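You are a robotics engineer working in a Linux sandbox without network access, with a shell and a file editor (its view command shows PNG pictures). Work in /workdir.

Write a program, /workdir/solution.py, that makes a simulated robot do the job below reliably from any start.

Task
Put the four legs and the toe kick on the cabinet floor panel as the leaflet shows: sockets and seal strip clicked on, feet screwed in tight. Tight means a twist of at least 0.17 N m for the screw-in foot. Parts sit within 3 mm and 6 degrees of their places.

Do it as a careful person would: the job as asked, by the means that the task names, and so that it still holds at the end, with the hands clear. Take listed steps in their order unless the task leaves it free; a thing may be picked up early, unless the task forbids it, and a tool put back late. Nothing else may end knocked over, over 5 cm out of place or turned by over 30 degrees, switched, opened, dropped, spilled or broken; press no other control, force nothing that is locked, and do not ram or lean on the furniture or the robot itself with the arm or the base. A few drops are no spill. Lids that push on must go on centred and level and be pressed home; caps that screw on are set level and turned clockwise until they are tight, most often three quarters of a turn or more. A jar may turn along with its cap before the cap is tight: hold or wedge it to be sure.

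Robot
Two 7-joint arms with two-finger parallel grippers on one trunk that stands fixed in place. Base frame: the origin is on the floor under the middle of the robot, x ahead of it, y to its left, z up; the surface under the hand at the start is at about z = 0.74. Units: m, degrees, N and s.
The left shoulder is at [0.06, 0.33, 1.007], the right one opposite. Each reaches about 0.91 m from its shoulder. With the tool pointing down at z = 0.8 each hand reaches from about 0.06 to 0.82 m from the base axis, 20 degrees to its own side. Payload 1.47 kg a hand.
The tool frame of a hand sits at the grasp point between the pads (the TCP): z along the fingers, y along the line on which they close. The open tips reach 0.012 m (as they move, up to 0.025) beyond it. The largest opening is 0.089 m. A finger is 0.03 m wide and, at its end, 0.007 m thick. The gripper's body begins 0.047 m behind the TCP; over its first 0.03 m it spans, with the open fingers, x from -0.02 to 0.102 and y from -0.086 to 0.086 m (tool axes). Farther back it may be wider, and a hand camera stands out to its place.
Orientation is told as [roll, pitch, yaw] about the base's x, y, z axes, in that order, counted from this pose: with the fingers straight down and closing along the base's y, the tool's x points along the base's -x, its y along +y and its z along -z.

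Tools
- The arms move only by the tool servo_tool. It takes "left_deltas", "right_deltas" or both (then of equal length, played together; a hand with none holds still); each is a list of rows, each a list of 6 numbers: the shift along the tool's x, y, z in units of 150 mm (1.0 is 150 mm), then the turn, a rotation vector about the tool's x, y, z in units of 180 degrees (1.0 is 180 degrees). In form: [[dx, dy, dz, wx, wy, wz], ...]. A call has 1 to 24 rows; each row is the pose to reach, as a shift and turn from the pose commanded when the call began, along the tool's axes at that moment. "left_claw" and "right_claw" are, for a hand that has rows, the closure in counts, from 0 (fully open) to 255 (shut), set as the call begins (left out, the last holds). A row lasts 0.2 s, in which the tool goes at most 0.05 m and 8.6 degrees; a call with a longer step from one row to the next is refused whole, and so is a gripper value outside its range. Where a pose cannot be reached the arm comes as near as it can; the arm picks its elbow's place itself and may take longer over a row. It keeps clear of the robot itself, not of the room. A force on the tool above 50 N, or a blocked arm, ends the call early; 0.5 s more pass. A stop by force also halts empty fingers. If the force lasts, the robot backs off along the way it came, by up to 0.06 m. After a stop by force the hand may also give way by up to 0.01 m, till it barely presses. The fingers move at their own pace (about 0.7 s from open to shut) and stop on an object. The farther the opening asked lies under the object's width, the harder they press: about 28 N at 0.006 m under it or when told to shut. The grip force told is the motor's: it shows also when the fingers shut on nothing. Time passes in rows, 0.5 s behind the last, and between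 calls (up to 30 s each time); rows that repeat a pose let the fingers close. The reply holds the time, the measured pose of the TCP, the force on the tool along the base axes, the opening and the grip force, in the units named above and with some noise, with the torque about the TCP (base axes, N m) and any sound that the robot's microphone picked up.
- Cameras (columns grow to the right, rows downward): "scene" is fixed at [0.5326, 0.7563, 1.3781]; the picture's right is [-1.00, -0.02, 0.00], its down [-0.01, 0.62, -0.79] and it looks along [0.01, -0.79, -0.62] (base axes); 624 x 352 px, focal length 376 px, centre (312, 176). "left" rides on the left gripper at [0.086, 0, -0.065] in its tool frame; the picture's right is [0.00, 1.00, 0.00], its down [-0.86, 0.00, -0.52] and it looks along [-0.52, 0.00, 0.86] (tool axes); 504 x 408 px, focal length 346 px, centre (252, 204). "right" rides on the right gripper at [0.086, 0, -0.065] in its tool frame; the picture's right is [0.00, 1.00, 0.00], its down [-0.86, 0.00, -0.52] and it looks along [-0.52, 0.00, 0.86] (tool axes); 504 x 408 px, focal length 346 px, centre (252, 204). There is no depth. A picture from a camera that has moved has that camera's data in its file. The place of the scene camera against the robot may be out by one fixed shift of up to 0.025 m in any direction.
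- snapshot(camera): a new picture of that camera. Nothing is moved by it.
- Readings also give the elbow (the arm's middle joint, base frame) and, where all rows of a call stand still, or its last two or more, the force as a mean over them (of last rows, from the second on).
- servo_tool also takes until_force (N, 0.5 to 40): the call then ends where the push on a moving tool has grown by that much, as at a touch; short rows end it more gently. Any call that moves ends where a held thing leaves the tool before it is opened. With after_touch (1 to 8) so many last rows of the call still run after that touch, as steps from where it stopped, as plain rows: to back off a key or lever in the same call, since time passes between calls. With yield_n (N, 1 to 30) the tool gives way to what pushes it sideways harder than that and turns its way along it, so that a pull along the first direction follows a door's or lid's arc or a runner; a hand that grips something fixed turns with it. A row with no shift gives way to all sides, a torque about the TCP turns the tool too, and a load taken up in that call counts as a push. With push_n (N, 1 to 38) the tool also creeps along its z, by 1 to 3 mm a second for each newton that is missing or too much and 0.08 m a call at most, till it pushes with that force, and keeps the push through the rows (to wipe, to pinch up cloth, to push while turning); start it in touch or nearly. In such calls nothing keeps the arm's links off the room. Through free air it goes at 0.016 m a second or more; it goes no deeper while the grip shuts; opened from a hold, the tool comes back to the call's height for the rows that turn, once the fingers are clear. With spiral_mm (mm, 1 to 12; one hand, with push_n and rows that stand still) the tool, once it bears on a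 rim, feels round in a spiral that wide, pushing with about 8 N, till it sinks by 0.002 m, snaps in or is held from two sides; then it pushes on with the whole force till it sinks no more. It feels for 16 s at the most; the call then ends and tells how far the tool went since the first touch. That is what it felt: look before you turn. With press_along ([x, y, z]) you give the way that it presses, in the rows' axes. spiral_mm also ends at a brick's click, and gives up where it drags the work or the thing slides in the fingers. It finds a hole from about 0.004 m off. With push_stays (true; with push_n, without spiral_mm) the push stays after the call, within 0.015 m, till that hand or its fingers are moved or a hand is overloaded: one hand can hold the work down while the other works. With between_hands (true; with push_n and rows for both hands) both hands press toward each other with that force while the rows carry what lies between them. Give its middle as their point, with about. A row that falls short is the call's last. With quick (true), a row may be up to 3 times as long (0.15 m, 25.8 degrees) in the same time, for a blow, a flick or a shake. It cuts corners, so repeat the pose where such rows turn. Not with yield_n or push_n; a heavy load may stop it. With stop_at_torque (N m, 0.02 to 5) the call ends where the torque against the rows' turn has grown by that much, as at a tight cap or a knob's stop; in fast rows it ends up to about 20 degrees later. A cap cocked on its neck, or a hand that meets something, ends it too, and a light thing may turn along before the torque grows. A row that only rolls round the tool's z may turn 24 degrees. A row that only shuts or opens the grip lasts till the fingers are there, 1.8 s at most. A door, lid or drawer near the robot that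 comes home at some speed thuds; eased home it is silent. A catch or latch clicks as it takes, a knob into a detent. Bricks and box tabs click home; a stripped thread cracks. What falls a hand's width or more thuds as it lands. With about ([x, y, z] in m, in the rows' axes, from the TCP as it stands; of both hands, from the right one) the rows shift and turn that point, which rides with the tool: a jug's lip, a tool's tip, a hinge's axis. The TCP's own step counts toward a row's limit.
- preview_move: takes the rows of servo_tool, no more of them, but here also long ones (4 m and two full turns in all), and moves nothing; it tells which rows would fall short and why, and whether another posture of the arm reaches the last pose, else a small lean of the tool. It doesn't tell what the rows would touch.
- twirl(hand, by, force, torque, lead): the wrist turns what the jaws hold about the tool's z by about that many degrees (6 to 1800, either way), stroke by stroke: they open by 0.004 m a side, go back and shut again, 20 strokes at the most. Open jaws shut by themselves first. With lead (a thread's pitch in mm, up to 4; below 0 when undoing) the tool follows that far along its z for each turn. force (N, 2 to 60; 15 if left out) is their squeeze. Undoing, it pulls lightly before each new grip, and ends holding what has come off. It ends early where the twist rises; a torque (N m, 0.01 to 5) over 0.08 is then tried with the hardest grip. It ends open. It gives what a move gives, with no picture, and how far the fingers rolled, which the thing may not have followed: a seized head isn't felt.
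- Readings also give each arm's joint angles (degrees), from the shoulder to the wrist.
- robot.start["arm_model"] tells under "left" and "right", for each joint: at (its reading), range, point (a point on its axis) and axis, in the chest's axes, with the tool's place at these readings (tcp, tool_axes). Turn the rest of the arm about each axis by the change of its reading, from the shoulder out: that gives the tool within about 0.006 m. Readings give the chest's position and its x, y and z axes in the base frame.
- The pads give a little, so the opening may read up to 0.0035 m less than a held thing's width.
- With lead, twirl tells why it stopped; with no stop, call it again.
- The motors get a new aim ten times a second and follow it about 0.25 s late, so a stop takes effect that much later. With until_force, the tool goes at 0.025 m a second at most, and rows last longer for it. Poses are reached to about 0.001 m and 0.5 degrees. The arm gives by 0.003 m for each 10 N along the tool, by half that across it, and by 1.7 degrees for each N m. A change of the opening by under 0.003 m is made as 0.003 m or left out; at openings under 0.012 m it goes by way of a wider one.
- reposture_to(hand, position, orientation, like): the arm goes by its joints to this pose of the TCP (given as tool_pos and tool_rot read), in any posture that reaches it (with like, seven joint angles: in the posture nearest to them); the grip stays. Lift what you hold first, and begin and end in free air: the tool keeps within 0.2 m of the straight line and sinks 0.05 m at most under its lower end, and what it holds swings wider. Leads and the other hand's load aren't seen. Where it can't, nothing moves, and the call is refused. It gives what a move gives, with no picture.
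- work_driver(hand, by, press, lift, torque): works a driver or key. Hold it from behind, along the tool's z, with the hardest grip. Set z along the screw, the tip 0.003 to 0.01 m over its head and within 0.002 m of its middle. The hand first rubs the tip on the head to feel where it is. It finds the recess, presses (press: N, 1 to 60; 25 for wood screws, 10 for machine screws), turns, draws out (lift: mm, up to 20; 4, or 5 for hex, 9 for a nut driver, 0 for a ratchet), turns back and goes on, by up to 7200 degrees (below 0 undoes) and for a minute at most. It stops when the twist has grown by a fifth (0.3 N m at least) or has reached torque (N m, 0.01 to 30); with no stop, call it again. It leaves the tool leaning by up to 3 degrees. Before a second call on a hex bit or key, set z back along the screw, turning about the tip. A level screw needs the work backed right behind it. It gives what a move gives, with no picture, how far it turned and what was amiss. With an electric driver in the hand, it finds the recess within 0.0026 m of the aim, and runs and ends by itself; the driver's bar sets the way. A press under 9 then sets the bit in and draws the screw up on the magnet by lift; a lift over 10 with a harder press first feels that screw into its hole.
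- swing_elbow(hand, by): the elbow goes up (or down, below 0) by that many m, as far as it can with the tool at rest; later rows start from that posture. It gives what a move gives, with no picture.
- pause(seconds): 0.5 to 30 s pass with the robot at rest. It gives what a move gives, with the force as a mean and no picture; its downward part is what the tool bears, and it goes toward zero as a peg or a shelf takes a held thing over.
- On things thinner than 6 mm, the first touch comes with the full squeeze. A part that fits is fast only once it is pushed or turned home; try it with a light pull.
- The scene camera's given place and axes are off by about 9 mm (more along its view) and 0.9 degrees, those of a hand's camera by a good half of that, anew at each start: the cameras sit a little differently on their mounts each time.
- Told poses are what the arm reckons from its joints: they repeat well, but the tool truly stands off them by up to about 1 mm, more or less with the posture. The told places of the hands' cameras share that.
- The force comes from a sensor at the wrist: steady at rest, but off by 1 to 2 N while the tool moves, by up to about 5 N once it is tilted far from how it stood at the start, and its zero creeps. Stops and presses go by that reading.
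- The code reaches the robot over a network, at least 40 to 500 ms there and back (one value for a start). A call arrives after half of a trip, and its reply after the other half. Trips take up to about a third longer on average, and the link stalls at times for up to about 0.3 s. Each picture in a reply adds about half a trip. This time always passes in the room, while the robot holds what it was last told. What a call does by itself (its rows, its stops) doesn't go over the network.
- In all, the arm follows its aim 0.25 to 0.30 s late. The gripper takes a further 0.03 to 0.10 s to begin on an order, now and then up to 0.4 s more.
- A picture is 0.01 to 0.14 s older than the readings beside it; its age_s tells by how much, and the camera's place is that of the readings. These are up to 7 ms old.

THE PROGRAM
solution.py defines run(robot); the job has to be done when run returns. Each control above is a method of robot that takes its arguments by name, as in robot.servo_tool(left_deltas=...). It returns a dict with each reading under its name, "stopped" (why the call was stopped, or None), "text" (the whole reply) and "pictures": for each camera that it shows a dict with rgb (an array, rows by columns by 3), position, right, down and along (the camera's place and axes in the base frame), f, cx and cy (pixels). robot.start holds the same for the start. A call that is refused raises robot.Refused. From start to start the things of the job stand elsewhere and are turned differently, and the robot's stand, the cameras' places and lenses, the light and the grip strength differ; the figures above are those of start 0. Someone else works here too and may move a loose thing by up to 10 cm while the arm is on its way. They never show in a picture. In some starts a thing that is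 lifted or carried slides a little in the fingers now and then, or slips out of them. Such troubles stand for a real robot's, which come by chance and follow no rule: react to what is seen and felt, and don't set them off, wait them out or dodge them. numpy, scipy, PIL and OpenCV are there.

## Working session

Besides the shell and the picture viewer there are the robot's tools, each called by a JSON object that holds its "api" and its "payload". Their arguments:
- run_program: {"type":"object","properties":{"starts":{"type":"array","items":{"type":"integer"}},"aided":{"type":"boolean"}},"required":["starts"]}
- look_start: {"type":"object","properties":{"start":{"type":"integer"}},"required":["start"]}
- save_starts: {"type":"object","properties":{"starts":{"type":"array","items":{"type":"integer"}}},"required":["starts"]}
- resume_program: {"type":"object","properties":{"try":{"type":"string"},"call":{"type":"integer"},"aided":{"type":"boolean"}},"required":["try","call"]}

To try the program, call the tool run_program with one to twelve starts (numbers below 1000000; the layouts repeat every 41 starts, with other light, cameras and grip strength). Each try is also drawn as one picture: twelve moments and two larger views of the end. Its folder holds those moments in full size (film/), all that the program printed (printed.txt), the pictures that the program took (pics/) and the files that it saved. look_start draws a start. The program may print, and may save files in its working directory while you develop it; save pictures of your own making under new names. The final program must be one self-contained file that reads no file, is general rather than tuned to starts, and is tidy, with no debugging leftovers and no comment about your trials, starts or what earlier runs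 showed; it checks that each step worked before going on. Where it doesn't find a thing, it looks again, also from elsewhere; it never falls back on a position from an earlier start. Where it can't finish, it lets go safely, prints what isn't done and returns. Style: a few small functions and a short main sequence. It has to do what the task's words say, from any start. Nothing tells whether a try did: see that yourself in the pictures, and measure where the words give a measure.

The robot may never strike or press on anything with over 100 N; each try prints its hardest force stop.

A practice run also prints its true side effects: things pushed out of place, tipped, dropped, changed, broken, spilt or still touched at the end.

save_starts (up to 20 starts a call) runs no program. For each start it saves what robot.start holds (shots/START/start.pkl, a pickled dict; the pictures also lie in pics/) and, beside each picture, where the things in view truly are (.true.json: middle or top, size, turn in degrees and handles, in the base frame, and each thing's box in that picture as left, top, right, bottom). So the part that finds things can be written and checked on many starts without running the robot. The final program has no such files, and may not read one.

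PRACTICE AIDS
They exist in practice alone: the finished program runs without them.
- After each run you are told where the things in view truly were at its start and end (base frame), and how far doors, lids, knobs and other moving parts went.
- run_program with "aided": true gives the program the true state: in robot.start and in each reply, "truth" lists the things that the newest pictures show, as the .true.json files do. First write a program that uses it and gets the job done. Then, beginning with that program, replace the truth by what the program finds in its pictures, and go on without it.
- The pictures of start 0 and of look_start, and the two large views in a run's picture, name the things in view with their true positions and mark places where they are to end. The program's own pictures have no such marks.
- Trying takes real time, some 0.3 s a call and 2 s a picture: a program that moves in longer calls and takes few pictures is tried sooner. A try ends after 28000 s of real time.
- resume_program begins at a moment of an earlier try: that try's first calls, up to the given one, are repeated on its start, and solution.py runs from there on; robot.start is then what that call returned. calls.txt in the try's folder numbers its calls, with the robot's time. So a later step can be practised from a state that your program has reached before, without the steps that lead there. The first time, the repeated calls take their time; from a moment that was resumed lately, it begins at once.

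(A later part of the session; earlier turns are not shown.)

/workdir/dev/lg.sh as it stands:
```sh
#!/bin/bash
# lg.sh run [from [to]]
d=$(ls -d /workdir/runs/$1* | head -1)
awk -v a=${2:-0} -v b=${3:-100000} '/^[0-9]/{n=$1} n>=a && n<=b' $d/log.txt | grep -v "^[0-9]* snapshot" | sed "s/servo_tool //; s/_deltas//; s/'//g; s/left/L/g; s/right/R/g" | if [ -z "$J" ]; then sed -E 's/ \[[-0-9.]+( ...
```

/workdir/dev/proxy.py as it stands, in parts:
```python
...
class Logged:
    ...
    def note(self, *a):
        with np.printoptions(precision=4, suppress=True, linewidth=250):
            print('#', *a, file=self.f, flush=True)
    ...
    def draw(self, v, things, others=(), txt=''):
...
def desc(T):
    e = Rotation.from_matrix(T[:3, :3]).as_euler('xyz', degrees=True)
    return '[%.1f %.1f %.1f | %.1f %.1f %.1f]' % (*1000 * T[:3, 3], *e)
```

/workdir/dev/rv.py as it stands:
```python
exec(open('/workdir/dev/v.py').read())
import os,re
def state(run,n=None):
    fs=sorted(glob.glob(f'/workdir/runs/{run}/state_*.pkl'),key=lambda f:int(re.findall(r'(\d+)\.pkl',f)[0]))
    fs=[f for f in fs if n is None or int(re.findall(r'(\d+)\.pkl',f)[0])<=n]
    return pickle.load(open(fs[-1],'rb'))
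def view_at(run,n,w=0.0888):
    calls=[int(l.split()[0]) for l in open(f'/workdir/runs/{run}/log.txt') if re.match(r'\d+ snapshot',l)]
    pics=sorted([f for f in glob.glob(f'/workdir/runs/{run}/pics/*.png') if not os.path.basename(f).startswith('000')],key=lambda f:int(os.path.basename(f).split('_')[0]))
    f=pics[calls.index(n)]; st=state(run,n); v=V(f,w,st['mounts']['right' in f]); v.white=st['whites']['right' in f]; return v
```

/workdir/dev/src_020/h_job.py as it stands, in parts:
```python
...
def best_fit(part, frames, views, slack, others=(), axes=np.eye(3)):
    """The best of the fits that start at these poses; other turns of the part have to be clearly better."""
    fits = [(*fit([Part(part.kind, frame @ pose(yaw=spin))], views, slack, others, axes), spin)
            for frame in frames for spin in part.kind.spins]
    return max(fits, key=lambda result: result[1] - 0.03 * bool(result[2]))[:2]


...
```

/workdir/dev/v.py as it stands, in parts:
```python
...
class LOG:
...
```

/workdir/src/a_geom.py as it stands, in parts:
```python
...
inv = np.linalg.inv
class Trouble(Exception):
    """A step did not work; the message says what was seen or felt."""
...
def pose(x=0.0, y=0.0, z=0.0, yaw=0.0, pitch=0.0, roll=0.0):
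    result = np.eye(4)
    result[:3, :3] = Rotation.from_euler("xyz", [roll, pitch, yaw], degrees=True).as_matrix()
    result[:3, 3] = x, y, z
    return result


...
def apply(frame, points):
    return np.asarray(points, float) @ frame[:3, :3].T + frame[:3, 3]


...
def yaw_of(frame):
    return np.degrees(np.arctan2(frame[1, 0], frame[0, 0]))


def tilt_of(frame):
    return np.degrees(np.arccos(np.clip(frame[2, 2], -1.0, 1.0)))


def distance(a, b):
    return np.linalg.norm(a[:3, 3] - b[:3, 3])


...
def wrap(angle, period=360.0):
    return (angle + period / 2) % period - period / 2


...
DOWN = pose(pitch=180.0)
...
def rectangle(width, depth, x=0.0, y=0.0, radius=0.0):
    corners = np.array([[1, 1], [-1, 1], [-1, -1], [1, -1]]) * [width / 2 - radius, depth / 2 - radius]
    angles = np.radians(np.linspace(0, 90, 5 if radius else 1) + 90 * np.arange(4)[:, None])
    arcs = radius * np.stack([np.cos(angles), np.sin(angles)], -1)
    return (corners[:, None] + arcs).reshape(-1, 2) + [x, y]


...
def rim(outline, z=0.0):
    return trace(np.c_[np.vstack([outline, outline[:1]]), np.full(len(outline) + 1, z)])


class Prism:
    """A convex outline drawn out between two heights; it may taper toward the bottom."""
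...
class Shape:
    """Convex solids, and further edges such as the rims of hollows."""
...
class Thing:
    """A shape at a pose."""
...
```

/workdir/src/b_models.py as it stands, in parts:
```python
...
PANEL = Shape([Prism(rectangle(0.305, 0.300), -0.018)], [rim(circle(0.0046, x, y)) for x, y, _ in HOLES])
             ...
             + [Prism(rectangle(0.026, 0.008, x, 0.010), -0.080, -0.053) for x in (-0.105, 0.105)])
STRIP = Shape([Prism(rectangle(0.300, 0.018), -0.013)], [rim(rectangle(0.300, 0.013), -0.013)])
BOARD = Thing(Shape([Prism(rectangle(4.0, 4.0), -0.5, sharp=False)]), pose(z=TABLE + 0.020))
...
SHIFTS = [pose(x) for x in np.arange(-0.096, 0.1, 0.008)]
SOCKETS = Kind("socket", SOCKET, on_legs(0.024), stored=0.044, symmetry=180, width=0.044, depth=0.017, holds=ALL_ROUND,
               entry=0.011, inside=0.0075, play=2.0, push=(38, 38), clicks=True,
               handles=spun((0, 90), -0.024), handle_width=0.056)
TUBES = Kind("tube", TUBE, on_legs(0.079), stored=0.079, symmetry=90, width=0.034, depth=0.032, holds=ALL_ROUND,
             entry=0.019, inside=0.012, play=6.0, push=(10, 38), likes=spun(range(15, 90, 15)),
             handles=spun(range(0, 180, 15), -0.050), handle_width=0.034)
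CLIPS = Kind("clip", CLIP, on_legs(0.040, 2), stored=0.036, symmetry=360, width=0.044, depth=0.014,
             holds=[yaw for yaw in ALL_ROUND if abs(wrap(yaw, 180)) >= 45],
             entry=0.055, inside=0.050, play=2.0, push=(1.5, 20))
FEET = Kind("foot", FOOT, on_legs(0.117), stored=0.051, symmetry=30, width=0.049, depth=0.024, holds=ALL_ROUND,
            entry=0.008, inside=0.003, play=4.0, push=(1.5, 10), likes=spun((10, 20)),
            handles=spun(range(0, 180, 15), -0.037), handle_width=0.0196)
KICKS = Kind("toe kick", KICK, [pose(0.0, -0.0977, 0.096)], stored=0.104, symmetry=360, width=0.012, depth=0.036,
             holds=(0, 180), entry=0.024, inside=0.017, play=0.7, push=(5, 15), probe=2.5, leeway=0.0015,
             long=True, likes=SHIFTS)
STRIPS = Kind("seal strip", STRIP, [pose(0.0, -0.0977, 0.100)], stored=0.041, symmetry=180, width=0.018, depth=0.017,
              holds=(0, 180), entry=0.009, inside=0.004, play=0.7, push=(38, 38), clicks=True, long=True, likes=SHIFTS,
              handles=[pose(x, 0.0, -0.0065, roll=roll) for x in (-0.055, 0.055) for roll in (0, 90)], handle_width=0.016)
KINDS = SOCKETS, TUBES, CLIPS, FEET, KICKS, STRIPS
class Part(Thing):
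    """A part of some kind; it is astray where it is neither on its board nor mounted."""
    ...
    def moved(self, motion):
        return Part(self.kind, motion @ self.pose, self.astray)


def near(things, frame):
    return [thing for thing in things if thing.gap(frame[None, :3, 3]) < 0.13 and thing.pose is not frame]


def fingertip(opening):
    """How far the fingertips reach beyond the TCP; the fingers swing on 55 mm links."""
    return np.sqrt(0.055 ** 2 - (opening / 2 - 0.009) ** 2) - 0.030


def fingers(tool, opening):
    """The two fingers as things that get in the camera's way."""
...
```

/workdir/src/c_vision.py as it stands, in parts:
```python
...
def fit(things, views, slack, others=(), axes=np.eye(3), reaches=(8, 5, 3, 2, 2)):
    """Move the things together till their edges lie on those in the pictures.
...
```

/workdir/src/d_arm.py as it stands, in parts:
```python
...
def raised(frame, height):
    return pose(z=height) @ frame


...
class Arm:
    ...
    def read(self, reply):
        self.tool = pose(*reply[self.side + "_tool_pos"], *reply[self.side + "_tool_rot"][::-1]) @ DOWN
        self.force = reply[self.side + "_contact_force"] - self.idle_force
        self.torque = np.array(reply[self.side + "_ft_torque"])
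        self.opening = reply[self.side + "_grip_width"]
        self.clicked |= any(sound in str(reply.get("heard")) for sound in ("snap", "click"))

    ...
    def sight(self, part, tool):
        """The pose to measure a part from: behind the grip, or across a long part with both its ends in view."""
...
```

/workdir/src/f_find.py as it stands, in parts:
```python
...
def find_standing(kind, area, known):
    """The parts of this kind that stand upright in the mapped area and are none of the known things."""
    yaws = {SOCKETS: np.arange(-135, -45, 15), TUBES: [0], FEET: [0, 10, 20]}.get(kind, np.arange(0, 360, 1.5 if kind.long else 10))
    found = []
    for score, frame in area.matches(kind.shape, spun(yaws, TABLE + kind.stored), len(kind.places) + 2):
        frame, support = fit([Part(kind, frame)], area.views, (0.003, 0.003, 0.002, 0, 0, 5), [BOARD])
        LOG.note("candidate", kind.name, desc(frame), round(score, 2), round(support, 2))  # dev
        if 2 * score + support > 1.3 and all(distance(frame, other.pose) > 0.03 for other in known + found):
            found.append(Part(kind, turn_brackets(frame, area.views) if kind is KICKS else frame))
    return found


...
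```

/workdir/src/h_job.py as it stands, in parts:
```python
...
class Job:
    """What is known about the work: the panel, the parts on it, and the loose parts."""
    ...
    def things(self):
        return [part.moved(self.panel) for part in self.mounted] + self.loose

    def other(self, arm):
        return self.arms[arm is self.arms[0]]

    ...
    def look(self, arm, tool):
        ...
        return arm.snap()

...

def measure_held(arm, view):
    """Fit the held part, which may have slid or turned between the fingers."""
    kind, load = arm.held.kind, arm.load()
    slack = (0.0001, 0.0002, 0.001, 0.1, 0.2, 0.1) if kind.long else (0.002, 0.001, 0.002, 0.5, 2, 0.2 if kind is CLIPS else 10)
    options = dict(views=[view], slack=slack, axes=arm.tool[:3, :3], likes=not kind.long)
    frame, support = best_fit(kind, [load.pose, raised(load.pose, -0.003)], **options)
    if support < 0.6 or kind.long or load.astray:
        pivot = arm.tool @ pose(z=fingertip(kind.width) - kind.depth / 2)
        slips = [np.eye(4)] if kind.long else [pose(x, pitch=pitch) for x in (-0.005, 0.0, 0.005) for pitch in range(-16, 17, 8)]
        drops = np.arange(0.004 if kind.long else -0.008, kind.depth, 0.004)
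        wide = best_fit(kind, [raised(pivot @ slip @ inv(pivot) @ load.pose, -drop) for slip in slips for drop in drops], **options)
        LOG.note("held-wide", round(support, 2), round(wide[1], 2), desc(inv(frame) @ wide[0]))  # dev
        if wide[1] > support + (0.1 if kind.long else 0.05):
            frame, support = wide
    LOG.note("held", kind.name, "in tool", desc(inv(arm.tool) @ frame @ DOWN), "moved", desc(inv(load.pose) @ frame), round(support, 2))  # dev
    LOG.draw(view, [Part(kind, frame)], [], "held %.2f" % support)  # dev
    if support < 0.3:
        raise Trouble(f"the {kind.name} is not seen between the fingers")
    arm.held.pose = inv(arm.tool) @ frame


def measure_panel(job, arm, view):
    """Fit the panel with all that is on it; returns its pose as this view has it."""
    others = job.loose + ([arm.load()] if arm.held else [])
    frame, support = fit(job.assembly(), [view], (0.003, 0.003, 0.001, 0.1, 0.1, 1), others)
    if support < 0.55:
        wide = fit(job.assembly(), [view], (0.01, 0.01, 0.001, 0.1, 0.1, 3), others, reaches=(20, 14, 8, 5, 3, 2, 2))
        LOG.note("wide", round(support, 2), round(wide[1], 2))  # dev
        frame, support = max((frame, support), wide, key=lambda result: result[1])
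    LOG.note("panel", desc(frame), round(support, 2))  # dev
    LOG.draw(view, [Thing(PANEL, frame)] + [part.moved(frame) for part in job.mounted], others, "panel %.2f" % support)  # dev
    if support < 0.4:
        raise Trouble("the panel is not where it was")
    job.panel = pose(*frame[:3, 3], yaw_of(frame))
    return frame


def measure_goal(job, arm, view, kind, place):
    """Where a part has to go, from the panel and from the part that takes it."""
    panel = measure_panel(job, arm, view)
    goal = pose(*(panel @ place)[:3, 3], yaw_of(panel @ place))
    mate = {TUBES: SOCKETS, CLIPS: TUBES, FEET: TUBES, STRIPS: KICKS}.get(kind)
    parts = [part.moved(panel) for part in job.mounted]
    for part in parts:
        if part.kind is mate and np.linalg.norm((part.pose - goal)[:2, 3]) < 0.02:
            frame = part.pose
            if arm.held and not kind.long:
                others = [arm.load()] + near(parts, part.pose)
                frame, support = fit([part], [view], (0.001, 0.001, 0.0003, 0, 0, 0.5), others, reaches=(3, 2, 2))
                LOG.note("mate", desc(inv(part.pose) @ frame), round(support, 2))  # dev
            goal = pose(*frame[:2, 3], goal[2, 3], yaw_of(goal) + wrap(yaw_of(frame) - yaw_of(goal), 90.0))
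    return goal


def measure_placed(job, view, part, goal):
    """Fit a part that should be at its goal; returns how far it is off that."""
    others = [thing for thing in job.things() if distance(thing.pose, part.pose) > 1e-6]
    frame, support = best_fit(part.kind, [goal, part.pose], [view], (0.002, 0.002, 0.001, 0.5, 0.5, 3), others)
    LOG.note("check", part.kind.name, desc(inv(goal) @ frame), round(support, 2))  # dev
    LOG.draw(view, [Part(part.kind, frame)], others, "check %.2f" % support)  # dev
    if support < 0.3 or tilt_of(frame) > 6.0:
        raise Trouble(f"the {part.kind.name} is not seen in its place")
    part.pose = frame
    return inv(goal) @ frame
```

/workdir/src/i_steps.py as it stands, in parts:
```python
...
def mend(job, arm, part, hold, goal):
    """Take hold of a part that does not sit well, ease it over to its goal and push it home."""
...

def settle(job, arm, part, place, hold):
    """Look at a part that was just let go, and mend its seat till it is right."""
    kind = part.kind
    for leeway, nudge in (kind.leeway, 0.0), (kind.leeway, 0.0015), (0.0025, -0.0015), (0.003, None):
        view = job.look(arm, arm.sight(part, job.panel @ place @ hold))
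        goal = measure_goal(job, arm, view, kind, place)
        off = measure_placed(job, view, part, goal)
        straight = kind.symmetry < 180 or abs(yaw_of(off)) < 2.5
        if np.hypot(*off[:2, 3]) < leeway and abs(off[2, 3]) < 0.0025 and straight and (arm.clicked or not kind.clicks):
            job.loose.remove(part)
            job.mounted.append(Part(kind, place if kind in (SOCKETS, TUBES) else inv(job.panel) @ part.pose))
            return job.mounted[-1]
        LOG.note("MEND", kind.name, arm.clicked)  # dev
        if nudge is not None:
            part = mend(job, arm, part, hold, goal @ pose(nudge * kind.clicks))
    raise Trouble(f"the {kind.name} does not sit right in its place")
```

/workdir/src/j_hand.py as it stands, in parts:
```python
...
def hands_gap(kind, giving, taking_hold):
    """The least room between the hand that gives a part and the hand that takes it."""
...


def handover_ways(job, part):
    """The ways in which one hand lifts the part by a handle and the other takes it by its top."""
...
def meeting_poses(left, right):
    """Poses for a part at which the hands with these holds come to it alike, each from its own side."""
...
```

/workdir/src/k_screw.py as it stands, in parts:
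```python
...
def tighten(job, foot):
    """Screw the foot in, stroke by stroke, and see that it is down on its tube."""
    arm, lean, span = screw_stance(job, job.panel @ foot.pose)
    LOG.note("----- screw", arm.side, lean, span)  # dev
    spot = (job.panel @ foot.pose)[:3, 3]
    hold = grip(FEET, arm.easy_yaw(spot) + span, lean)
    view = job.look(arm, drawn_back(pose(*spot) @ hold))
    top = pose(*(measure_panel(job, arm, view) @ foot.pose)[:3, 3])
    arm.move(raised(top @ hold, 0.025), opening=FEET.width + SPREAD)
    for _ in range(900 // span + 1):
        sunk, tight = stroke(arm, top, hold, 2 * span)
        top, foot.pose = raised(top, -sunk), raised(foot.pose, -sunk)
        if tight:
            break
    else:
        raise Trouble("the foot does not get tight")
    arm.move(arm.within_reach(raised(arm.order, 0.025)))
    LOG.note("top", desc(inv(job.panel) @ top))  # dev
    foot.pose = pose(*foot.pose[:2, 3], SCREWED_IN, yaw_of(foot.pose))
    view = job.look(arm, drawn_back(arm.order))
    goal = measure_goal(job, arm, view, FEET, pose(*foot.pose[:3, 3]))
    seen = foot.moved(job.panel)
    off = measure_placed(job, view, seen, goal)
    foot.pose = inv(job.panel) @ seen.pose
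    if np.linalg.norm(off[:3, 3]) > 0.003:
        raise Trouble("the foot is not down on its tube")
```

View /workdir/dev/m.png

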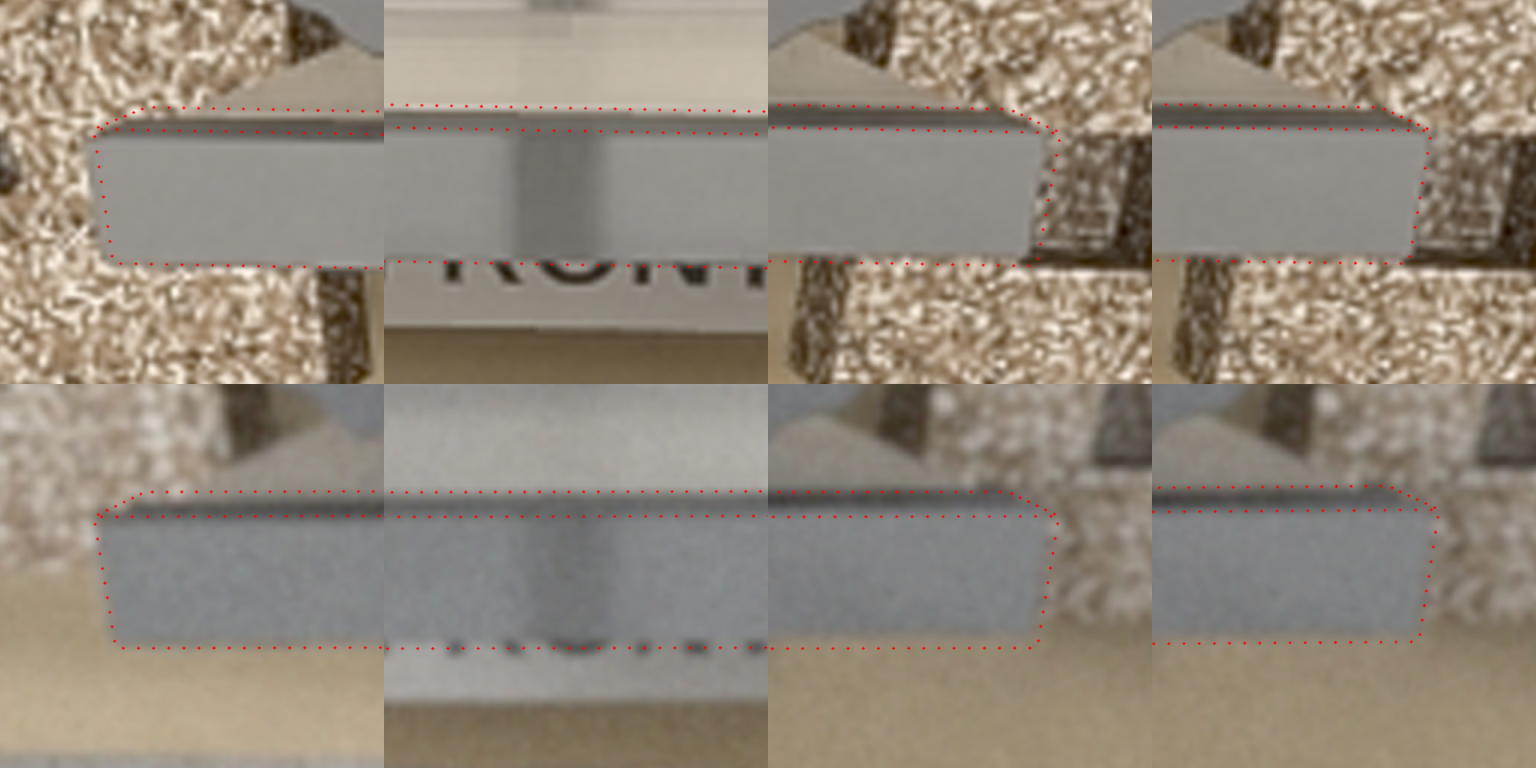

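```bash
cd /workdir; cat > dev/t21.py <<'E'
exec(open('/workdir/dev/rv.py').read())
def strip(w,h): return Shape([Prism(rectangle(0.300, w), -h)], [rim(rectangle(0.300, 0.013), -h)])
for run,ns,P in (('021_start5',(731,743,755,767),pose(.5818,.0056,.7588,-89.1)),('021_start14',(763,775,787,799),pose(.5483,.0479,.7590,-89.1))):
  st=state(run,ns[0])
  for n in ns:
    v=view_at(run,n); parts=[Part(KINDS[k],P@f) for k,f in st['mounted']]; kick=parts.pop()
    p=Thing(strip(.0175,.013),P@STRIPS.places[0])
    Q,s=fit([Thing(PANEL,P)]+parts,[v],(0.003,0.003,0.001,.1,.1,1),[kick,p])
    fr,s=fit([p],[v],(0.002,0.002,0.001,.5,.5,3)); k,ks=fit([kick],[v],(0.002,0.002,0.001,.5,.5,3),parts+[Thing(p.shape,fr)])
    print(n,'strip',desc(inv(Q@STRIPS.places[0])@fr),round(s,2),'kick',desc(inv(Q@KICKS.places[0])@k),round(ks,2))
for run,n in (('021_start5',716),('021_start14',746),('021_start14',875)):
    v=view_at(run,n,0.0175)
    for w in (.018,.0176,.0172):
        fr,s=fit([Thing(strip(w,.013),v.tool@pose(z=0.008)@DOWN)],[v],(0.0001,0.001,0.005,.1,.2,.1),axes=v.tool[:3,:3]); print(run,n,w,desc(inv(v.tool)@fr@DOWN),round(s,2))
E
python3 dev/t21.py; dev/lg.sh 021_start14 810 830 | grep candidate
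```

```text
731 strip [-0.0015 -0.0004 -0.0003 | -0.1 0.1 0.21] 0.92 kick [-0.0010 0.0002 0.0002 | 0.0 0.1 0.14] 0.56
743 strip [-0.0015 -0.0002 -0.0003 | -0.2 0.1 0.18] 0.93 kick [-0.0012 0.0003 0.0003 | 0.0 0.1 0.16] 0.57
755 strip [-0.0003 -0.0001 -0.0002 | -0.0 -0.0 0.12] 0.92 kick [0.0000 0.0008 0.0001 | 0.2 -0.0 0.13] 0.58
767 strip [-0.0026 0.0001 -0.0002 | -0.1 0.2 -0.04] 0.91 kick [-0.0022 0.0006 0.0002 | 0.1 0.2 -0.08] 0.55
763 strip [-0.0005 0.0002 -0.0004 | -0.3 0.1 0.28] 0.9 kick [-0.0006 0.0009 0.0003 | 0.1 0.1 0.22] 0.52
775 strip [-0.0000 0.0007 -0.0003 | -0.3 -0.1 0.19] 0.9 kick [-0.0002 0.0012 0.0004 | 0.1 0.0 0.19] 0.46
787 strip [0.0018 0.0003 -0.0003 | -0.3 -0.2 0.11] 0.9 kick [0.0012 0.0013 0.0005 | 0.0 -0.1 0.24] 0.46
799 strip [-0.0001 0.0008 -0.0003 | -0.3 0.0 0.08] 0.9 kick [-0.0001 0.0015 0.0005 | 0.1 0.1 0.06] 0.45
021_start5 716 0.018 [-0.0000 -0.0003 0.0111 | 0.0 0.0 -0.04] 0.9
021_start5 716 0.0176 [-0.0000 -0.0003 0.0095 | 0.0 0.0 -0.04] 0.91
021_start5 716 0.0172 [-0.0000 -0.0002 0.0078 | 0.0 0.0 -0.04] 0.87
021_start14 746 0.018 [-0.0000 0.0004 0.0095 | -0.0 -0.0 0.02] 0.72
021_start14 746 0.0176 [-0.0000 0.0004 0.0078 | -0.0 0.0 0.02] 0.74
021_start14 746 0.0172 [-0.0000 0.0004 0.0061 | -0.0 0.0 0.03] 0.74
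021_start14 875 0.018 [-0.0000 0.0002 0.0098 | -0.0 -0.0 0.05] 0.92
021_start14 875 0.0176 [-0.0000 0.0002 0.0083 | -0.0 -0.0 0.06] 0.94
021_start14 875 0.0172 [-0.0000 0.0002 0.0068 | -0.0 0.0 0.06] 0.92
# candidate seal strip [546.0 -123.7 779.6 | -0.0 -0.0 2.8] 0.32 0.17
# candidate seal strip [545.8 -102.4 781.2 | -0.0 -0.0 0.9] 0.32 0.27
# candidate seal strip [575.2 -337.9 790.9 | 0.0 -0.0 -0.1] 0.3 0.37
# candidate seal strip [410.9 65.4 788.6 | -0.0 -0.0 91.0] 0.4 0.52
# candidate seal strip [593.7 208.6 781.3 | -0.0 -0.0 1.1] 0.4 0.36
# candidate seal strip [409.4 137.9 788.0 | -0.0 0.0 90.9] 0.36 0.44
```

```bash
cd /workdir; python3 - <<'E'
p='src/b_models.py'; s=open(p).read()
s=s.replace("Prism(rectangle(0.300, 0.018), -0.013)","Prism(rectangle(0.300, 0.0176), -0.013)")
s=s.replace("push=(38, 38), clicks=True, long=True, likes=SHIFTS,\n","push=(38, 38), leeway=0.0018,\n              clicks=True, long=True, likes=SHIFTS,\n")
open(p,'w').write(s)
p='src/f_find.py'; s=open(p).read()
s=s.replace("""        if 2 * score + support > 1.3 and all(distance(frame, other.pose) > 0.03 for other in known + found):""",
"""        clear = 2 * score + support > (1.65 if kind.long else 1.3)
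        if clear and all(distance(frame, other.pose) > 0.03 for other in known + found):""")
open(p,'w').write(s)
p='src/h_job.py'; s=open(p).read()
a=s.index("def measure_held("); b=s.index("def measure_panel(")
s=s[:a]+'''def measure_held(arm, view):
    """Fit a small part in the hand; it may have slid or turned between the fingers."""
    kind, load = arm.held.kind, arm.load()
    slack, axes = (0.002, 0.001, 0.002, 0.5, 2, 0.2 if kind is CLIPS else 10), arm.tool[:3, :3]
    frame, support = best_fit(kind, [load.pose, raised(load.pose, -0.003)], [view], slack, axes=axes)
    if support < 0.6 or load.astray:
        pivot = arm.tool @ pose(z=fingertip(kind.width) - kind.depth / 2)
        starts = [pivot @ pose(x, 0.0, z, pitch=pitch) @ inv(pivot) @ load.pose for x in (-0.005, 0.0, 0.005)
                  for z in np.arange(-0.008, kind.depth, 0.004) for pitch in range(-16, 17, 8)]
        wide = best_fit(kind, starts, [view], slack, axes=axes)
        LOG.note("held-wide", round(support, 2), round(wide[1], 2), desc(inv(frame) @ wide[0]))  # dev
        if wide[1] > support + 0.05:
            frame, support = wide
    LOG.note("held", kind.name, "in tool", desc(inv(arm.tool) @ frame @ DOWN), "moved", desc(inv(load.pose) @ frame), round(support, 2))  # dev
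    LOG.draw(view, [Part(kind, frame)], [], "held %.2f" % support)  # dev
    if support < 0.3:
        raise Trouble(f"the {kind.name} is not seen between the fingers")
    arm.held.pose = inv(arm.tool) @ frame


def measure_slide(arm, view):
    """The ends of a long part in the hand are out of sight; only a clear slide downward is taken from the picture."""
    kind, load = arm.held.kind, arm.load()
    fits = [fit([load.moved(pose(z=-drop))], [view], (0.0001, 0.0004, 0.001, 0.1, 0.2, 0.1), axes=arm.tool[:3, :3])
            for drop in np.arange(0.0, kind.depth, 0.003)]
    frame, support = max(fits, key=lambda result: result[1])
    LOG.note("held", kind.name, "moved", desc(inv(load.pose) @ frame), round(support, 2), round(fits[0][1], 2))  # dev
    LOG.draw(view, [Part(kind, frame)], [], "held %.2f" % support)  # dev
    if support > 0.7 and load.pose[2, 3] - frame[2, 3] > 0.003:
        arm.held.pose = inv(arm.tool) @ frame


'''+s[b:]
a=s.index("def measure_goal(")
s=s[:a]+'''def measure_goal(job, arm, view, kind, place):
    """Where a part has to go, from the panel and from the part that takes it."""
    panel = measure_panel(job, arm, view)
    goal = pose(*(panel @ place)[:3, 3], yaw_of(panel @ place))
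    mate = {TUBES: SOCKETS, CLIPS: TUBES, FEET: TUBES, STRIPS: KICKS}.get(kind)
    parts = [part.moved(panel) for part in job.mounted]
    for part in parts:
        if part.kind is mate and np.linalg.norm((part.pose - goal)[:2, 3]) < 0.02:
            others = near(parts + job.loose, part.pose) + ([arm.load()] if arm.held else [])
            frame, support = fit([part], [view], (0.001, 0.001, 0.0003, 0, 0, 0.5), others, reaches=(3, 2, 2))
            LOG.note("mate", desc(inv(part.pose) @ frame), round(support, 2))  # dev
            frame = frame if support > 0.4 else part.pose
            goal = pose(*frame[:2, 3], goal[2, 3], yaw_of(goal) + wrap(yaw_of(frame) - yaw_of(goal), 90.0))
    return goal


def measure_placed(job, view, part, goal):
    """Fit a part that should be at its goal; it may be where it was let go, but no deeper than the goal."""
    others = [thing for thing in job.things() if distance(thing.pose, part.pose) > 1e-6]
    starts = [goal, raised(part.pose, max(0.0, goal[2, 3] - part.pose[2, 3]))]
    frame, support = best_fit(part.kind, starts, [view], (0.002, 0.002, 0.001, 0.5, 0.5, 3), others)
    LOG.note("check", part.kind.name, desc(inv(goal) @ frame), round(support, 2))  # dev
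    LOG.draw(view, [Part(part.kind, frame)], others, "check %.2f" % support)  # dev
    if support < 0.3 or tilt_of(frame) > 6.0:
        raise Trouble(f"the {part.kind.name} is not seen in its place")
    part.pose = frame


'''
open(p,'w').write(s)
p='src/i_steps.py'; s=open(p).read()
s=s.replace("        measure_held(arm, view)\n","        (measure_slide if kind.long else measure_held)(arm, view)\n")
a=s.index("def settle(")
s=s[:a]+'''def sits_well(part, goal, leeway):
    off = inv(goal) @ part.pose
    straight = part.kind.symmetry < 180 or abs(yaw_of(off)) < 2.5
    return straight and np.hypot(*off[:2, 3]) < leeway and abs(off[2, 3]) < 0.0025


def settle(job, arm, part, place, hold):
    """Look at a part that was just let go, and mend its seat till it is right."""
    kind = part.kind
    for leeway, nudge in (kind.leeway, 0.0), (kind.leeway, 0.0015), (0.0025, -0.0015), (0.003, None):
        view = job.look(arm, arm.sight(part, job.panel @ place @ hold))
        goal = measure_goal(job, arm, view, kind, place)
        measure_placed(job, view, part, goal)
        if arm.clicked:
            goal = job.panel @ place
        unfastened = kind.clicks and not arm.clicked
        if sits_well(part, goal, leeway) and not unfastened:
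            job.loose.remove(part)
            job.mounted.append(Part(kind, place if kind in (SOCKETS, TUBES) else inv(job.panel) @ part.pose))
            return job.mounted[-1]
        LOG.note("MEND", kind.name, arm.clicked, desc(inv(goal) @ part.pose))  # dev
        if nudge is not None:
            part = mend(job, arm, part, hold, goal @ pose(nudge * unfastened))
    raise Trouble(f"the {kind.name} does not sit right in its place")


'''
open(p,'w').write(s)
p='src/k_screw.py'; s=open(p).read()
s=s.replace("""    off = measure_placed(job, view, seen, goal)
""","""    measure_placed(job, view, seen, goal)
""").replace("    if np.linalg.norm(off[:3, 3]) > 0.003:","    if not sits_well(seen, goal, FEET.leeway):")
open(p,'w').write(s)
E
for r in 021_start14 021_start5; do echo == $r; awk '/^[0-9]/{n=$1} /^#/{print n, $0}' runs/$r/log.txt | grep "stray\|follow\|check\|top\|calib" | head -28 | cut -c1-130; done;  awk '/^[0-9]/{n=$1} /^#/{print n, $0}' runs/021_start14/log.txt | grep -v candid | sed -n 4,22p
```

```text
== 021_start14
23 # calibrate left [8, 8, 5, 8, 8, 8] [  0.0019   0.002    0.0105  -0.0107   0.0049   0.0093   0.5474   0.0474   0.7582 -89.0442]
46 # calibrate right [8, 8, 6, 8, 8, 8] [  0.002   -0.0027  -0.0047  -0.0102  -0.0019   0.0076   0.5477   0.048    0.7585 -89.0313
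55 # follow [('[547.6 47.7 759.2 | -0.0 -0.0 -89.0]', np.float32(0.99)), ('[547.6 47.7 759.2 | -0.0 -0.0 -89.0]', np.float32(0.99)
75 # stray socket 1.59 [385.5 374.3 772.8 | 29.1 0.0 -89.9] 29
107 # check socket [-0.3 -0.8 -1.7 | 1.6 -0.6 0.2] 0.86
134 # check socket [-0.3 -0.5 -0.4 | 0.4 -0.3 -0.1] 0.85
164 # check socket [0.6 0.3 -0.7 | -0.6 0.6 -0.2] 0.81
220 # check socket [-0.1 0.2 -0.4 | -0.3 0.0 -0.1] 0.86
249 # check tube [0.1 -0.5 -1.8 | -0.0 0.2 -0.1] 0.84
281 # check tube [-0.5 -0.5 0.1 | 0.4 -0.3 3.3] 0.81
317 # check tube [0.0 -0.3 -0.4 | -0.0 -0.0 0.1] 0.78
345 # check tube [-0.3 -0.6 -1.5 | 0.1 -0.4 45.0] 0.78
372 # check clip [0.0 -0.1 0.1 | 0.0 -0.1 1.3] 0.75
397 # check clip [-0.1 0.1 0.0 | 0.0 0.0 -0.5] 0.74
420 # check foot [0.1 -0.7 -0.7 | -0.1 0.0 0.4] 0.74
469 # top [-105.1 100.7 100.7 | 0.0 0.0 89.1]
472 # check foot [-0.5 0.5 -0.4 | -0.0 0.0 -170.1] 0.63
498 # check foot [0.1 0.7 -1.3 | 0.1 0.3 -0.1] 0.56
548 # top [104.4 -54.9 97.9 | 0.0 0.0 89.0]
551 # check foot [0.2 0.2 -0.2 | 0.0 -0.0 99.2] 0.47
575 # check foot [-0.4 0.1 -0.9 | -0.1 0.2 -0.6] 0.58
624 # top [-104.8 -55.2 99.1 | 0.0 0.0 89.1]
627 # check foot [-0.2 -0.2 -0.2 | -0.0 -0.0 0.0] 0.44
653 # check foot [0.4 0.4 -1.3 | 0.1 0.1 0.1] 0.57
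703 # top [104.6 99.7 97.6 | 0.0 0.0 89.1]
706 # check foot [0.2 -0.1 -0.2 | -0.0 -0.0 -171.1] 0.49
733 # check toe kick [-0.3 0.7 0.1 | 0.0 0.1 0.2] 0.79
763 # check seal strip [-1.3 -1.7 -3.5 | 0.2 0.3 0.0] 0.87
== 021_start5
23 # calibrate left [8, 8, 5, 8, 8, 8] [  0.004   -0.003    0.0045   0.0013   0.0043  -0.0124   0.5811   0.0036   0.7572 -88.9269]
46 # calibrate right [8, 8, 6, 8, 8, 8] [  0.002    0.0019  -0.002   -0.0025   0.0014  -0.011    0.5823   0.0046   0.7586 -89.1468
55 # follow [('[582.3 4.6 758.9 | -0.0 -0.0 -89.2]', np.float32(1.0)), ('[582.3 4.6 758.9 | -0.0 -0.0 -89.2]', np.float32(1.0)), (
107 # check socket [-0.2 0.4 -0.5 | -0.0 -0.0 0.0] 0.88
138 # check socket [-0.2 -0.0 -0.6 | -0.3 0.2 0.0] 0.85
171 # check socket [-0.1 -0.1 -0.9 | -0.0 -0.0 -0.1] 0.86
202 # check socket [-0.8 -0.5 -0.7 | 0.7 -1.0 -0.1] 0.83
231 # check tube [-0.2 0.6 -0.4 | -0.1 -0.1 -0.0] 0.89
261 # check tube [-0.1 0.2 -0.5 | 0.0 0.0 0.0] 0.84
293 # check tube [0.8 0.1 -0.3 | -0.1 0.2 -0.1] 0.95
320 # check tube [0.3 -0.1 -0.3 | -0.0 0.4 0.6] 0.83
347 # check clip [-0.1 -0.4 0.1 | 0.0 0.0 -0.2] 0.77
372 # check clip [-0.0 -0.2 -0.2 | 0.1 -0.0 -0.4] 0.76
395 # check foot [-0.1 -0.4 -1.1 | -0.1 -0.1 -0.4] 0.72
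444 # top [-105.0 100.5 100.7 | 0.0 0.0 88.7]
447 # check foot [-0.5 0.8 -0.2 | -0.0 -0.0 -170.4] 0.56
472 # check foot [-0.1 -0.4 -1.3 | 0.6 -0.2 0.4] 0.64
522 # top [105.6 99.9 100.2 | 0.0 0.0 89.0]
525 # check foot [0.3 0.2 -0.2 | 0.0 -0.0 9.1] 0.67
548 # check foot [-0.1 0.1 -0.4 | -0.1 -0.0 0.0] 0.65
598 # top [105.1 -55.0 101.5 | 0.0 0.0 89.0]
601 # check foot [0.0 0.0 -0.3 | -0.0 0.0 99.5] 0.66
624 # check foot [0.2 0.0 -0.5 | 0.0 -0.0 0.3] 0.6
672 # top [-105.5 -55.0 101.7 | 0.0 0.0 89.1]
675 # check foot [-0.6 -0.3 -0.5 | 0.0 0.1 10.4] 0.55
703 # check toe kick [-0.2 0.1 -0.0 | -0.1 0.0 0.3] 0.79
731 # check seal strip [0.0 -1.4 -2.6 | 0.4 0.0 0.0] 0.87
743 # check seal strip [-0.0 -1.2 -2.5 | -0.3 0.0 -0.0] 0.88
75 # stray socket 1.59 [385.5 374.3 772.8 | 29.1 0.0 -89.9] 29
75 # STATE 75
75 # ===== socket left cost 1.5 [385.5 374.3 772.8 | 29.1 0.0 -89.9] -> [105.0 100.0 24.0 | 0.0 0.0 0.0] lean 7
78 # loose socket [0.3 -0.7 -1.0 | -0.6 0.0 -0.2] 0.85
86 # held-wide 0.76 0.81 [-0.0 0.2 0.3 | 0.2 -0.0 0.2]
86 # held socket in tool [0.1 0.1 7.9 | 6.7 -0.2 -90.1] moved [-0.1 -0.5 -0.2 | 0.0 -0.1 -0.0] 0.76
86 # panel [547.4 47.6 759.0 | -0.0 0.0 -89.1] 0.97
91 # off [0.3 -0.2 8.0 | -0.0 -0.0 -0.0]
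92 # off [0.2 -0.1 7.8 | -0.0 -0.0 -0.0]
93 # off [0.1 -0.2 6.9 | 0.2 -0.1 -0.0]
101 # off [-0.5 -0.7 -2.4 | 1.6 -0.9 0.0] F 23
107 # panel [547.3 47.7 758.3 | -0.0 0.0 -89.0] 0.83
107 # check socket [-0.3 -0.8 -1.7 | 1.6 -0.6 0.2] 0.86
107 # STATE 107
107 # ===== socket left cost 0.1 [464.2 268.0 784.1 | 0.0 0.0 -88.7] -> [-105.0 -55.0 24.0 | 0.0 0.0 0.0] lean 0
110 # loose socket [0.6 0.2 -0.5 | 0.0 0.0 -0.0] 0.8
118 # held socket in tool [-0.2 0.0 6.4 | -0.3 1.0 -14.6] moved [0.2 -0.0 0.3 | 0.3 1.2 -0.1] 0.73
118 # panel [547.6 47.2 758.7 | 0.0 -0.0 -89.1] 0.94
123 # off [-0.1 -0.4 8.2 | 0.1 0.0 0.1]
```

```bash
cd /workdir; python3 - <<'E'
p='src/h_job.py'; s=open(p).read()
s=s.replace("(0.002, 0.002, 0.001, 0.5, 0.5, 3), others)\n    LOG.note(\"check\"","(0.002, 0.002, 0.001, 0.5, 0.5, 3), others,\n                              likes=part.kind is not TUBES)\n    LOG.note(\"check\"")
open(p,'w').write(s)
p='src/i_steps.py'; s=open(p).read()
s=s.replace("and abs(off[2, 3]) < 0.0025","and -0.004 < off[2, 3] < 0.0025")
open(p,'w').write(s)
E
cat > dev/t22.py <<'E'
exec(open('/workdir/dev/rv.py').read())
LOG.note=staticmethod(lambda *a:None)
class R: start=pickle.load(open('/workdir/shots/5/start.pkl','rb'))
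def mk(n):
    job=Job(R); st=state('021_start5',n); job.panel=st['panel']; job.mounted=[Part(KINDS[k],f) for k,f in st['mounted']]; job.loose=[Part(KINDS[k],f,a) for k,f,a in st['loose']]; return job
def lay(kind,xy,z,att):
    c=apply(att,kind.shape.corners); m=(c.min(0)+c.max(0))/2
    return Part(kind,pose(xy[0]-m[0],xy[1]-m[1],z-c[:,2].min())@att,True)
for kind,n,tilts in ((SOCKETS,140,(180,75)),(TUBES,262,(90,180)),(FEET,450,(65,100,180)),(STRIPS,704,(180,90))):
    for tilt in tilts:
        for yaw in (0,70,140,210,280):
            job=mk(n); job.loose.remove([p for p in job.loose if p.kind is kind][0])
            p=lay(kind,(0.60,0.0) if kind is not STRIPS else (0.55,-0.27),0.758,pose(yaw=yaw,roll=tilt)); job.loose.append(p)
            t=time.time(); ways=handover_ways(job,p)
            if ways:
                w=ways[-1]; g=w.source; giver=job.other(w.arm)
                M=meeting_poses(*((g,w.hold) if giver.side=='left' else (w.hold,g)))[0]
                print(kind.name,tilt,yaw,len(ways),w.arm.side,'cost %.1f room %.1f'%(w.cost,1000*hands_gap(kind,g,w.hold)),'angle %.0f'%np.degrees(np.arccos(g[:3,2]@w.hold[:3,2])),'giver z',(M@g)[:3,2].round(1),'x',(M@g)[:3,0].round(1),'taker x',(M@w.hold)[:3,0].round(1),'%.1fs'%(time.time()-t),flush=True)
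            else: print(kind.name,tilt,yaw,'none %.1fs'%(time.time()-t),flush=True)
E
timeout 570 python3 dev/t22.py
```

```text
socket 180 0 2 left cost 0.6 room 20.0 angle 165 giver z [ 0.1  1.  -0.1] x [ 0.6 -0.1 -0.8] taker x [ 0.8 -0.   0.6] 0.7s
socket 180 70 2 left cost 0.6 room 20.0 angle 165 giver z [-0.1  1.  -0.1] x [-0.6 -0.1 -0.8] taker x [-0.8 -0.   0.6] 0.7s
socket 180 140 2 left cost 0.6 room 20.0 angle 165 giver z [-0.1  1.  -0.1] x [-0.6 -0.1 -0.8] taker x [-0.8 -0.   0.6] 0.7s
socket 180 210 2 left cost 0.6 room 20.0 angle 165 giver z [-0.1  1.  -0.1] x [-0.6 -0.1 -0.8] taker x [-0.8 -0.   0.6] 0.7s
socket 180 280 2 left cost 0.6 room 20.0 angle 165 giver z [ 0.1  1.  -0.1] x [ 0.6 -0.1 -0.8] taker x [ 0.8 -0.   0.6] 0.7s
socket 75 0 2 left cost 0.9 room 16.4 angle 90 giver z [ 0.1  0.7 -0.7] x [ 0.1 -0.7 -0.7] taker x [1.  0.  0.1] 0.9s
socket 75 70 2 left cost 1.2 room 16.4 angle 90 giver z [ 0.1  0.7 -0.7] x [ 0.1 -0.7 -0.7] taker x [1.  0.  0.1] 1.1s
socket 75 140 2 right cost 1.1 room 16.4 angle 90 giver z [-0.  -0.7 -0.7] x [-0.   0.7 -0.7] taker x [-1. -0. -0.] 1.8s
socket 75 210 2 left cost 0.7 room 16.4 angle 90 giver z [-0.1  0.7 -0.7] x [-0.1 -0.7 -0.7] taker x [-1.  -0.   0.1] 0.7s
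socket 75 280 2 right cost 2.2 room 16.4 angle 90 giver z [ 0.  -0.7 -0.7] x [ 0.   0.7 -0.7] taker x [1. 0. 0.] 1.5s
tube 90 0 2 left cost 1.1 room 10.1 angle 90 giver z [ 0.1  0.7 -0.7] x [ 0.1 -0.7 -0.7] taker x [1.  0.  0.1] 1.8s
tube 90 70 2 left cost 1.0 room 11.2 angle 105 giver z [-0.1  0.8 -0.6] x [0.1 0.6 0.8] taker x [-1.  -0.   0.2] 1.5s
tube 90 140 2 left cost 1.0 room 11.2 angle 105 giver z [-0.1  0.8 -0.6] x [0.1 0.6 0.8] taker x [-1.  -0.   0.2] 1.5s
tube 90 210 2 left cost 1.0 room 11.2 angle 105 giver z [-0.1  0.8 -0.6] x [0.1 0.6 0.8] taker x [-1.  -0.   0.2] 1.4s
tube 90 280 2 left cost 1.1 room 10.1 angle 90 giver z [ 0.1  0.7 -0.7] x [ 0.1 -0.7 -0.7] taker x [1.  0.  0.1] 1.7s
tube 180 0 2 left cost 0.8 room 15.0 angle 180 giver z [ 0.  1. -0.] x [-1.  0.  0.] taker x [ 0. -0.  1.] 1.2s
tube 180 70 2 left cost 0.8 room 15.0 angle nan giver z [ 0.  1. -0.] x [-1.  0.  0.] taker x [ 0. -0.  1.] 1.2s
tube 180 140 2 left cost 0.8 room 15.0 angle nan giver z [ 0.  1. -0.] x [-1.  0.  0.] taker x [ 0. -0.  1.] 1.2s
tube 180 210 2 left cost 0.8 room 15.0 angle 180 giver z [ 0.  1. -0.] x [-1.  0.  0.] taker x [ 0. -0.  1.] 1.3s
tube 180 280 2 left cost 0.8 room 15.0 angle 180 giver z [-0.  1. -0.] x [ 1.  0. -0.] taker x [-0. -0.  1.] 1.3s
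foot 65 0 3 left cost 4.6 room 4.6 angle 94 giver z [ 0.   0.7 -0.7] x [-0.  -0.7 -0.7] taker x [ 0.  -0.7  0.7] 11.4s
foot 65 70 3 left cost 4.7 room 4.6 angle 94 giver z [ 0.   0.7 -0.7] x [-0.  -0.7 -0.7] taker x [ 0.  -0.7  0.7] 11.2s
foot 65 140 3 left cost 5.9 room 5.4 angle 108 giver z [-0.   0.8 -0.6] x [-0.   0.6  0.8] taker x [-0.  -0.6  0.8] 11.2s
foot 65 210 3 left cost 5.9 room 5.4 angle 108 giver z [ 0.   0.8 -0.6] x [-0.   0.6  0.8] taker x [ 0.  -0.6  0.8] 11.2s
foot 65 280 3 right cost 6.0 room 4.6 angle 94 giver z [ 0.  -0.7 -0.7] x [ 0.   0.7 -0.7] taker x [-0.   0.7  0.7] 11.6s
foot 100 0 3 right cost 1.8 room 7.2 angle 115 giver z [-0.  -0.8 -0.5] x [-0.  -0.5  0.8] taker x [-1. -0. -0.] 4.6s
foot 100 70 3 left cost 1.5 room 7.2 angle 115 giver z [ 0.1  0.8 -0.5] x [-0.2  0.5  0.8] taker x [1.  0.  0.2] 4.4s
foot 100 140 3 left cost 1.5 room 7.2 angle 115 giver z [ 0.1  0.8 -0.5] x [-0.2  0.5  0.8] taker x [1.  0.  0.2] 4.5s
foot 100 210 3 left cost 1.5 room 7.2 angle 115 giver z [ 0.1  0.8 -0.5] x [-0.2  0.5  0.8] taker x [1.  0.  0.2] 4.8s
foot 100 280 3 left cost 1.9 room 5.7 angle 100 giver z [-0.   0.8 -0.6] x [-0.  -0.6 -0.8] taker x [-0.   0.6 -0.8] 5.2s
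foot 180 0 3 left cost 0.7 room 17.4 angle 180 giver z [ 0.  1. -0.] x [1. 0. 0.] taker x [ 0. -0.  1.] 2.5s
foot 180 70 3 left cost 0.7 room 17.4 angle nan giver z [ 0.  1. -0.] x [-1.  0.  0.] taker x [ 0. -0.  1.] 2.5s
foot 180 140 3 left cost 0.7 room 17.4 angle nan giver z [ 0.  1. -0.] x [-1.  0.  0.] taker x [ 0. -0.  1.] 2.5s
foot 180 210 3 left cost 0.7 room 17.4 angle 180 giver z [ 0.  1. -0.] x [-1.  0.  0.] taker x [ 0. -0.  1.] 2.4s
foot 180 280 3 left cost 0.7 room 17.4 angle 180 giver z [ 0.  1. -0.] x [1. 0. 0.] taker x [ 0. -0.  1.] 2.6s
seal strip 180 0 1 left cost 1.0 room 30.7 angle 180 giver z [-0.  1.  0.] x [ 0.  0. -1.] taker x [-0. -0.  1.] 0.1s
seal strip 180 70 1 left cost 1.0 room 30.7 angle nan giver z [-0.  1. -0.] x [ 0.  0. -1.] taker x [-0. -0.  1.] 0.1s
seal strip 180 140 1 left cost 1.0 room 30.7 angle nan giver z [-0.  1. -0.] x [0. 0. 1.] taker x [-0. -0.  1.] 0.1s
seal strip 180 210 1 left cost 1.0 room 30.7 angle 180 giver z [-0.  1. -0.] x [0. 0. 1.] taker x [-0. -0.  1.] 0.1s
seal strip 180 280 1 left cost 1.0 room 30.7 angle 180 giver z [0. 1. 0.] x [-0.  0. -1.] taker x [0. 0. 1.] 0.1s
seal strip 90 0 1 left cost 1.0 room 27.2 angle 90 giver z [ 0.1  0.7 -0.7] x [-1.  -0.  -0.1] taker x [ 1.   0.2 -0. ] 0.1s
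seal strip 90 70 1 left cost 1.0 room 27.2 angle 90 giver z [ 0.1  0.7 -0.7] x [-1.  -0.  -0.1] taker x [ 1.   0.2 -0. ] 0.1s
seal strip 90 140 1 left cost 1.0 room 26.7 angle 90 giver z [-0.1  0.7 -0.7] x [ 1.  -0.  -0.1] taker x [-1.   0.2 -0. ] 0.1s
seal strip 90 210 1 left cost 1.0 room 26.7 angle 90 giver z [-0.1  0.7 -0.7] x [ 1.  -0.  -0.1] taker x [-1.   0.2 -0. ] 0.1s
seal strip 90 280 1 left cost 1.0 room 27.2 angle 90 giver z [ 0.1  0.7 -0.7] x [-1.   0.  -0.1] taker x [ 1.   0.2 -0. ] 0.1s/workdir/dev/t22.py:18: RuntimeWarning: invalid value encountered in arccos
  print(kind.name,tilt,yaw,len(ways),w.arm.side,'cost %.1f room %.1f'%(w.cost,1000*hands_gap(kind,g,w.hold)),'angle %.0f'%np.degrees(np.arccos(g[:3,2]@w.hold[:3,2])),'giver z',(M@g)[:3,2].round(1),'x',(M@g)[:3,0].round(1),'taker x',(M@w.hold)[:3,0].round(1),'%.1fs'%(time.time()-t),flush=True)
```

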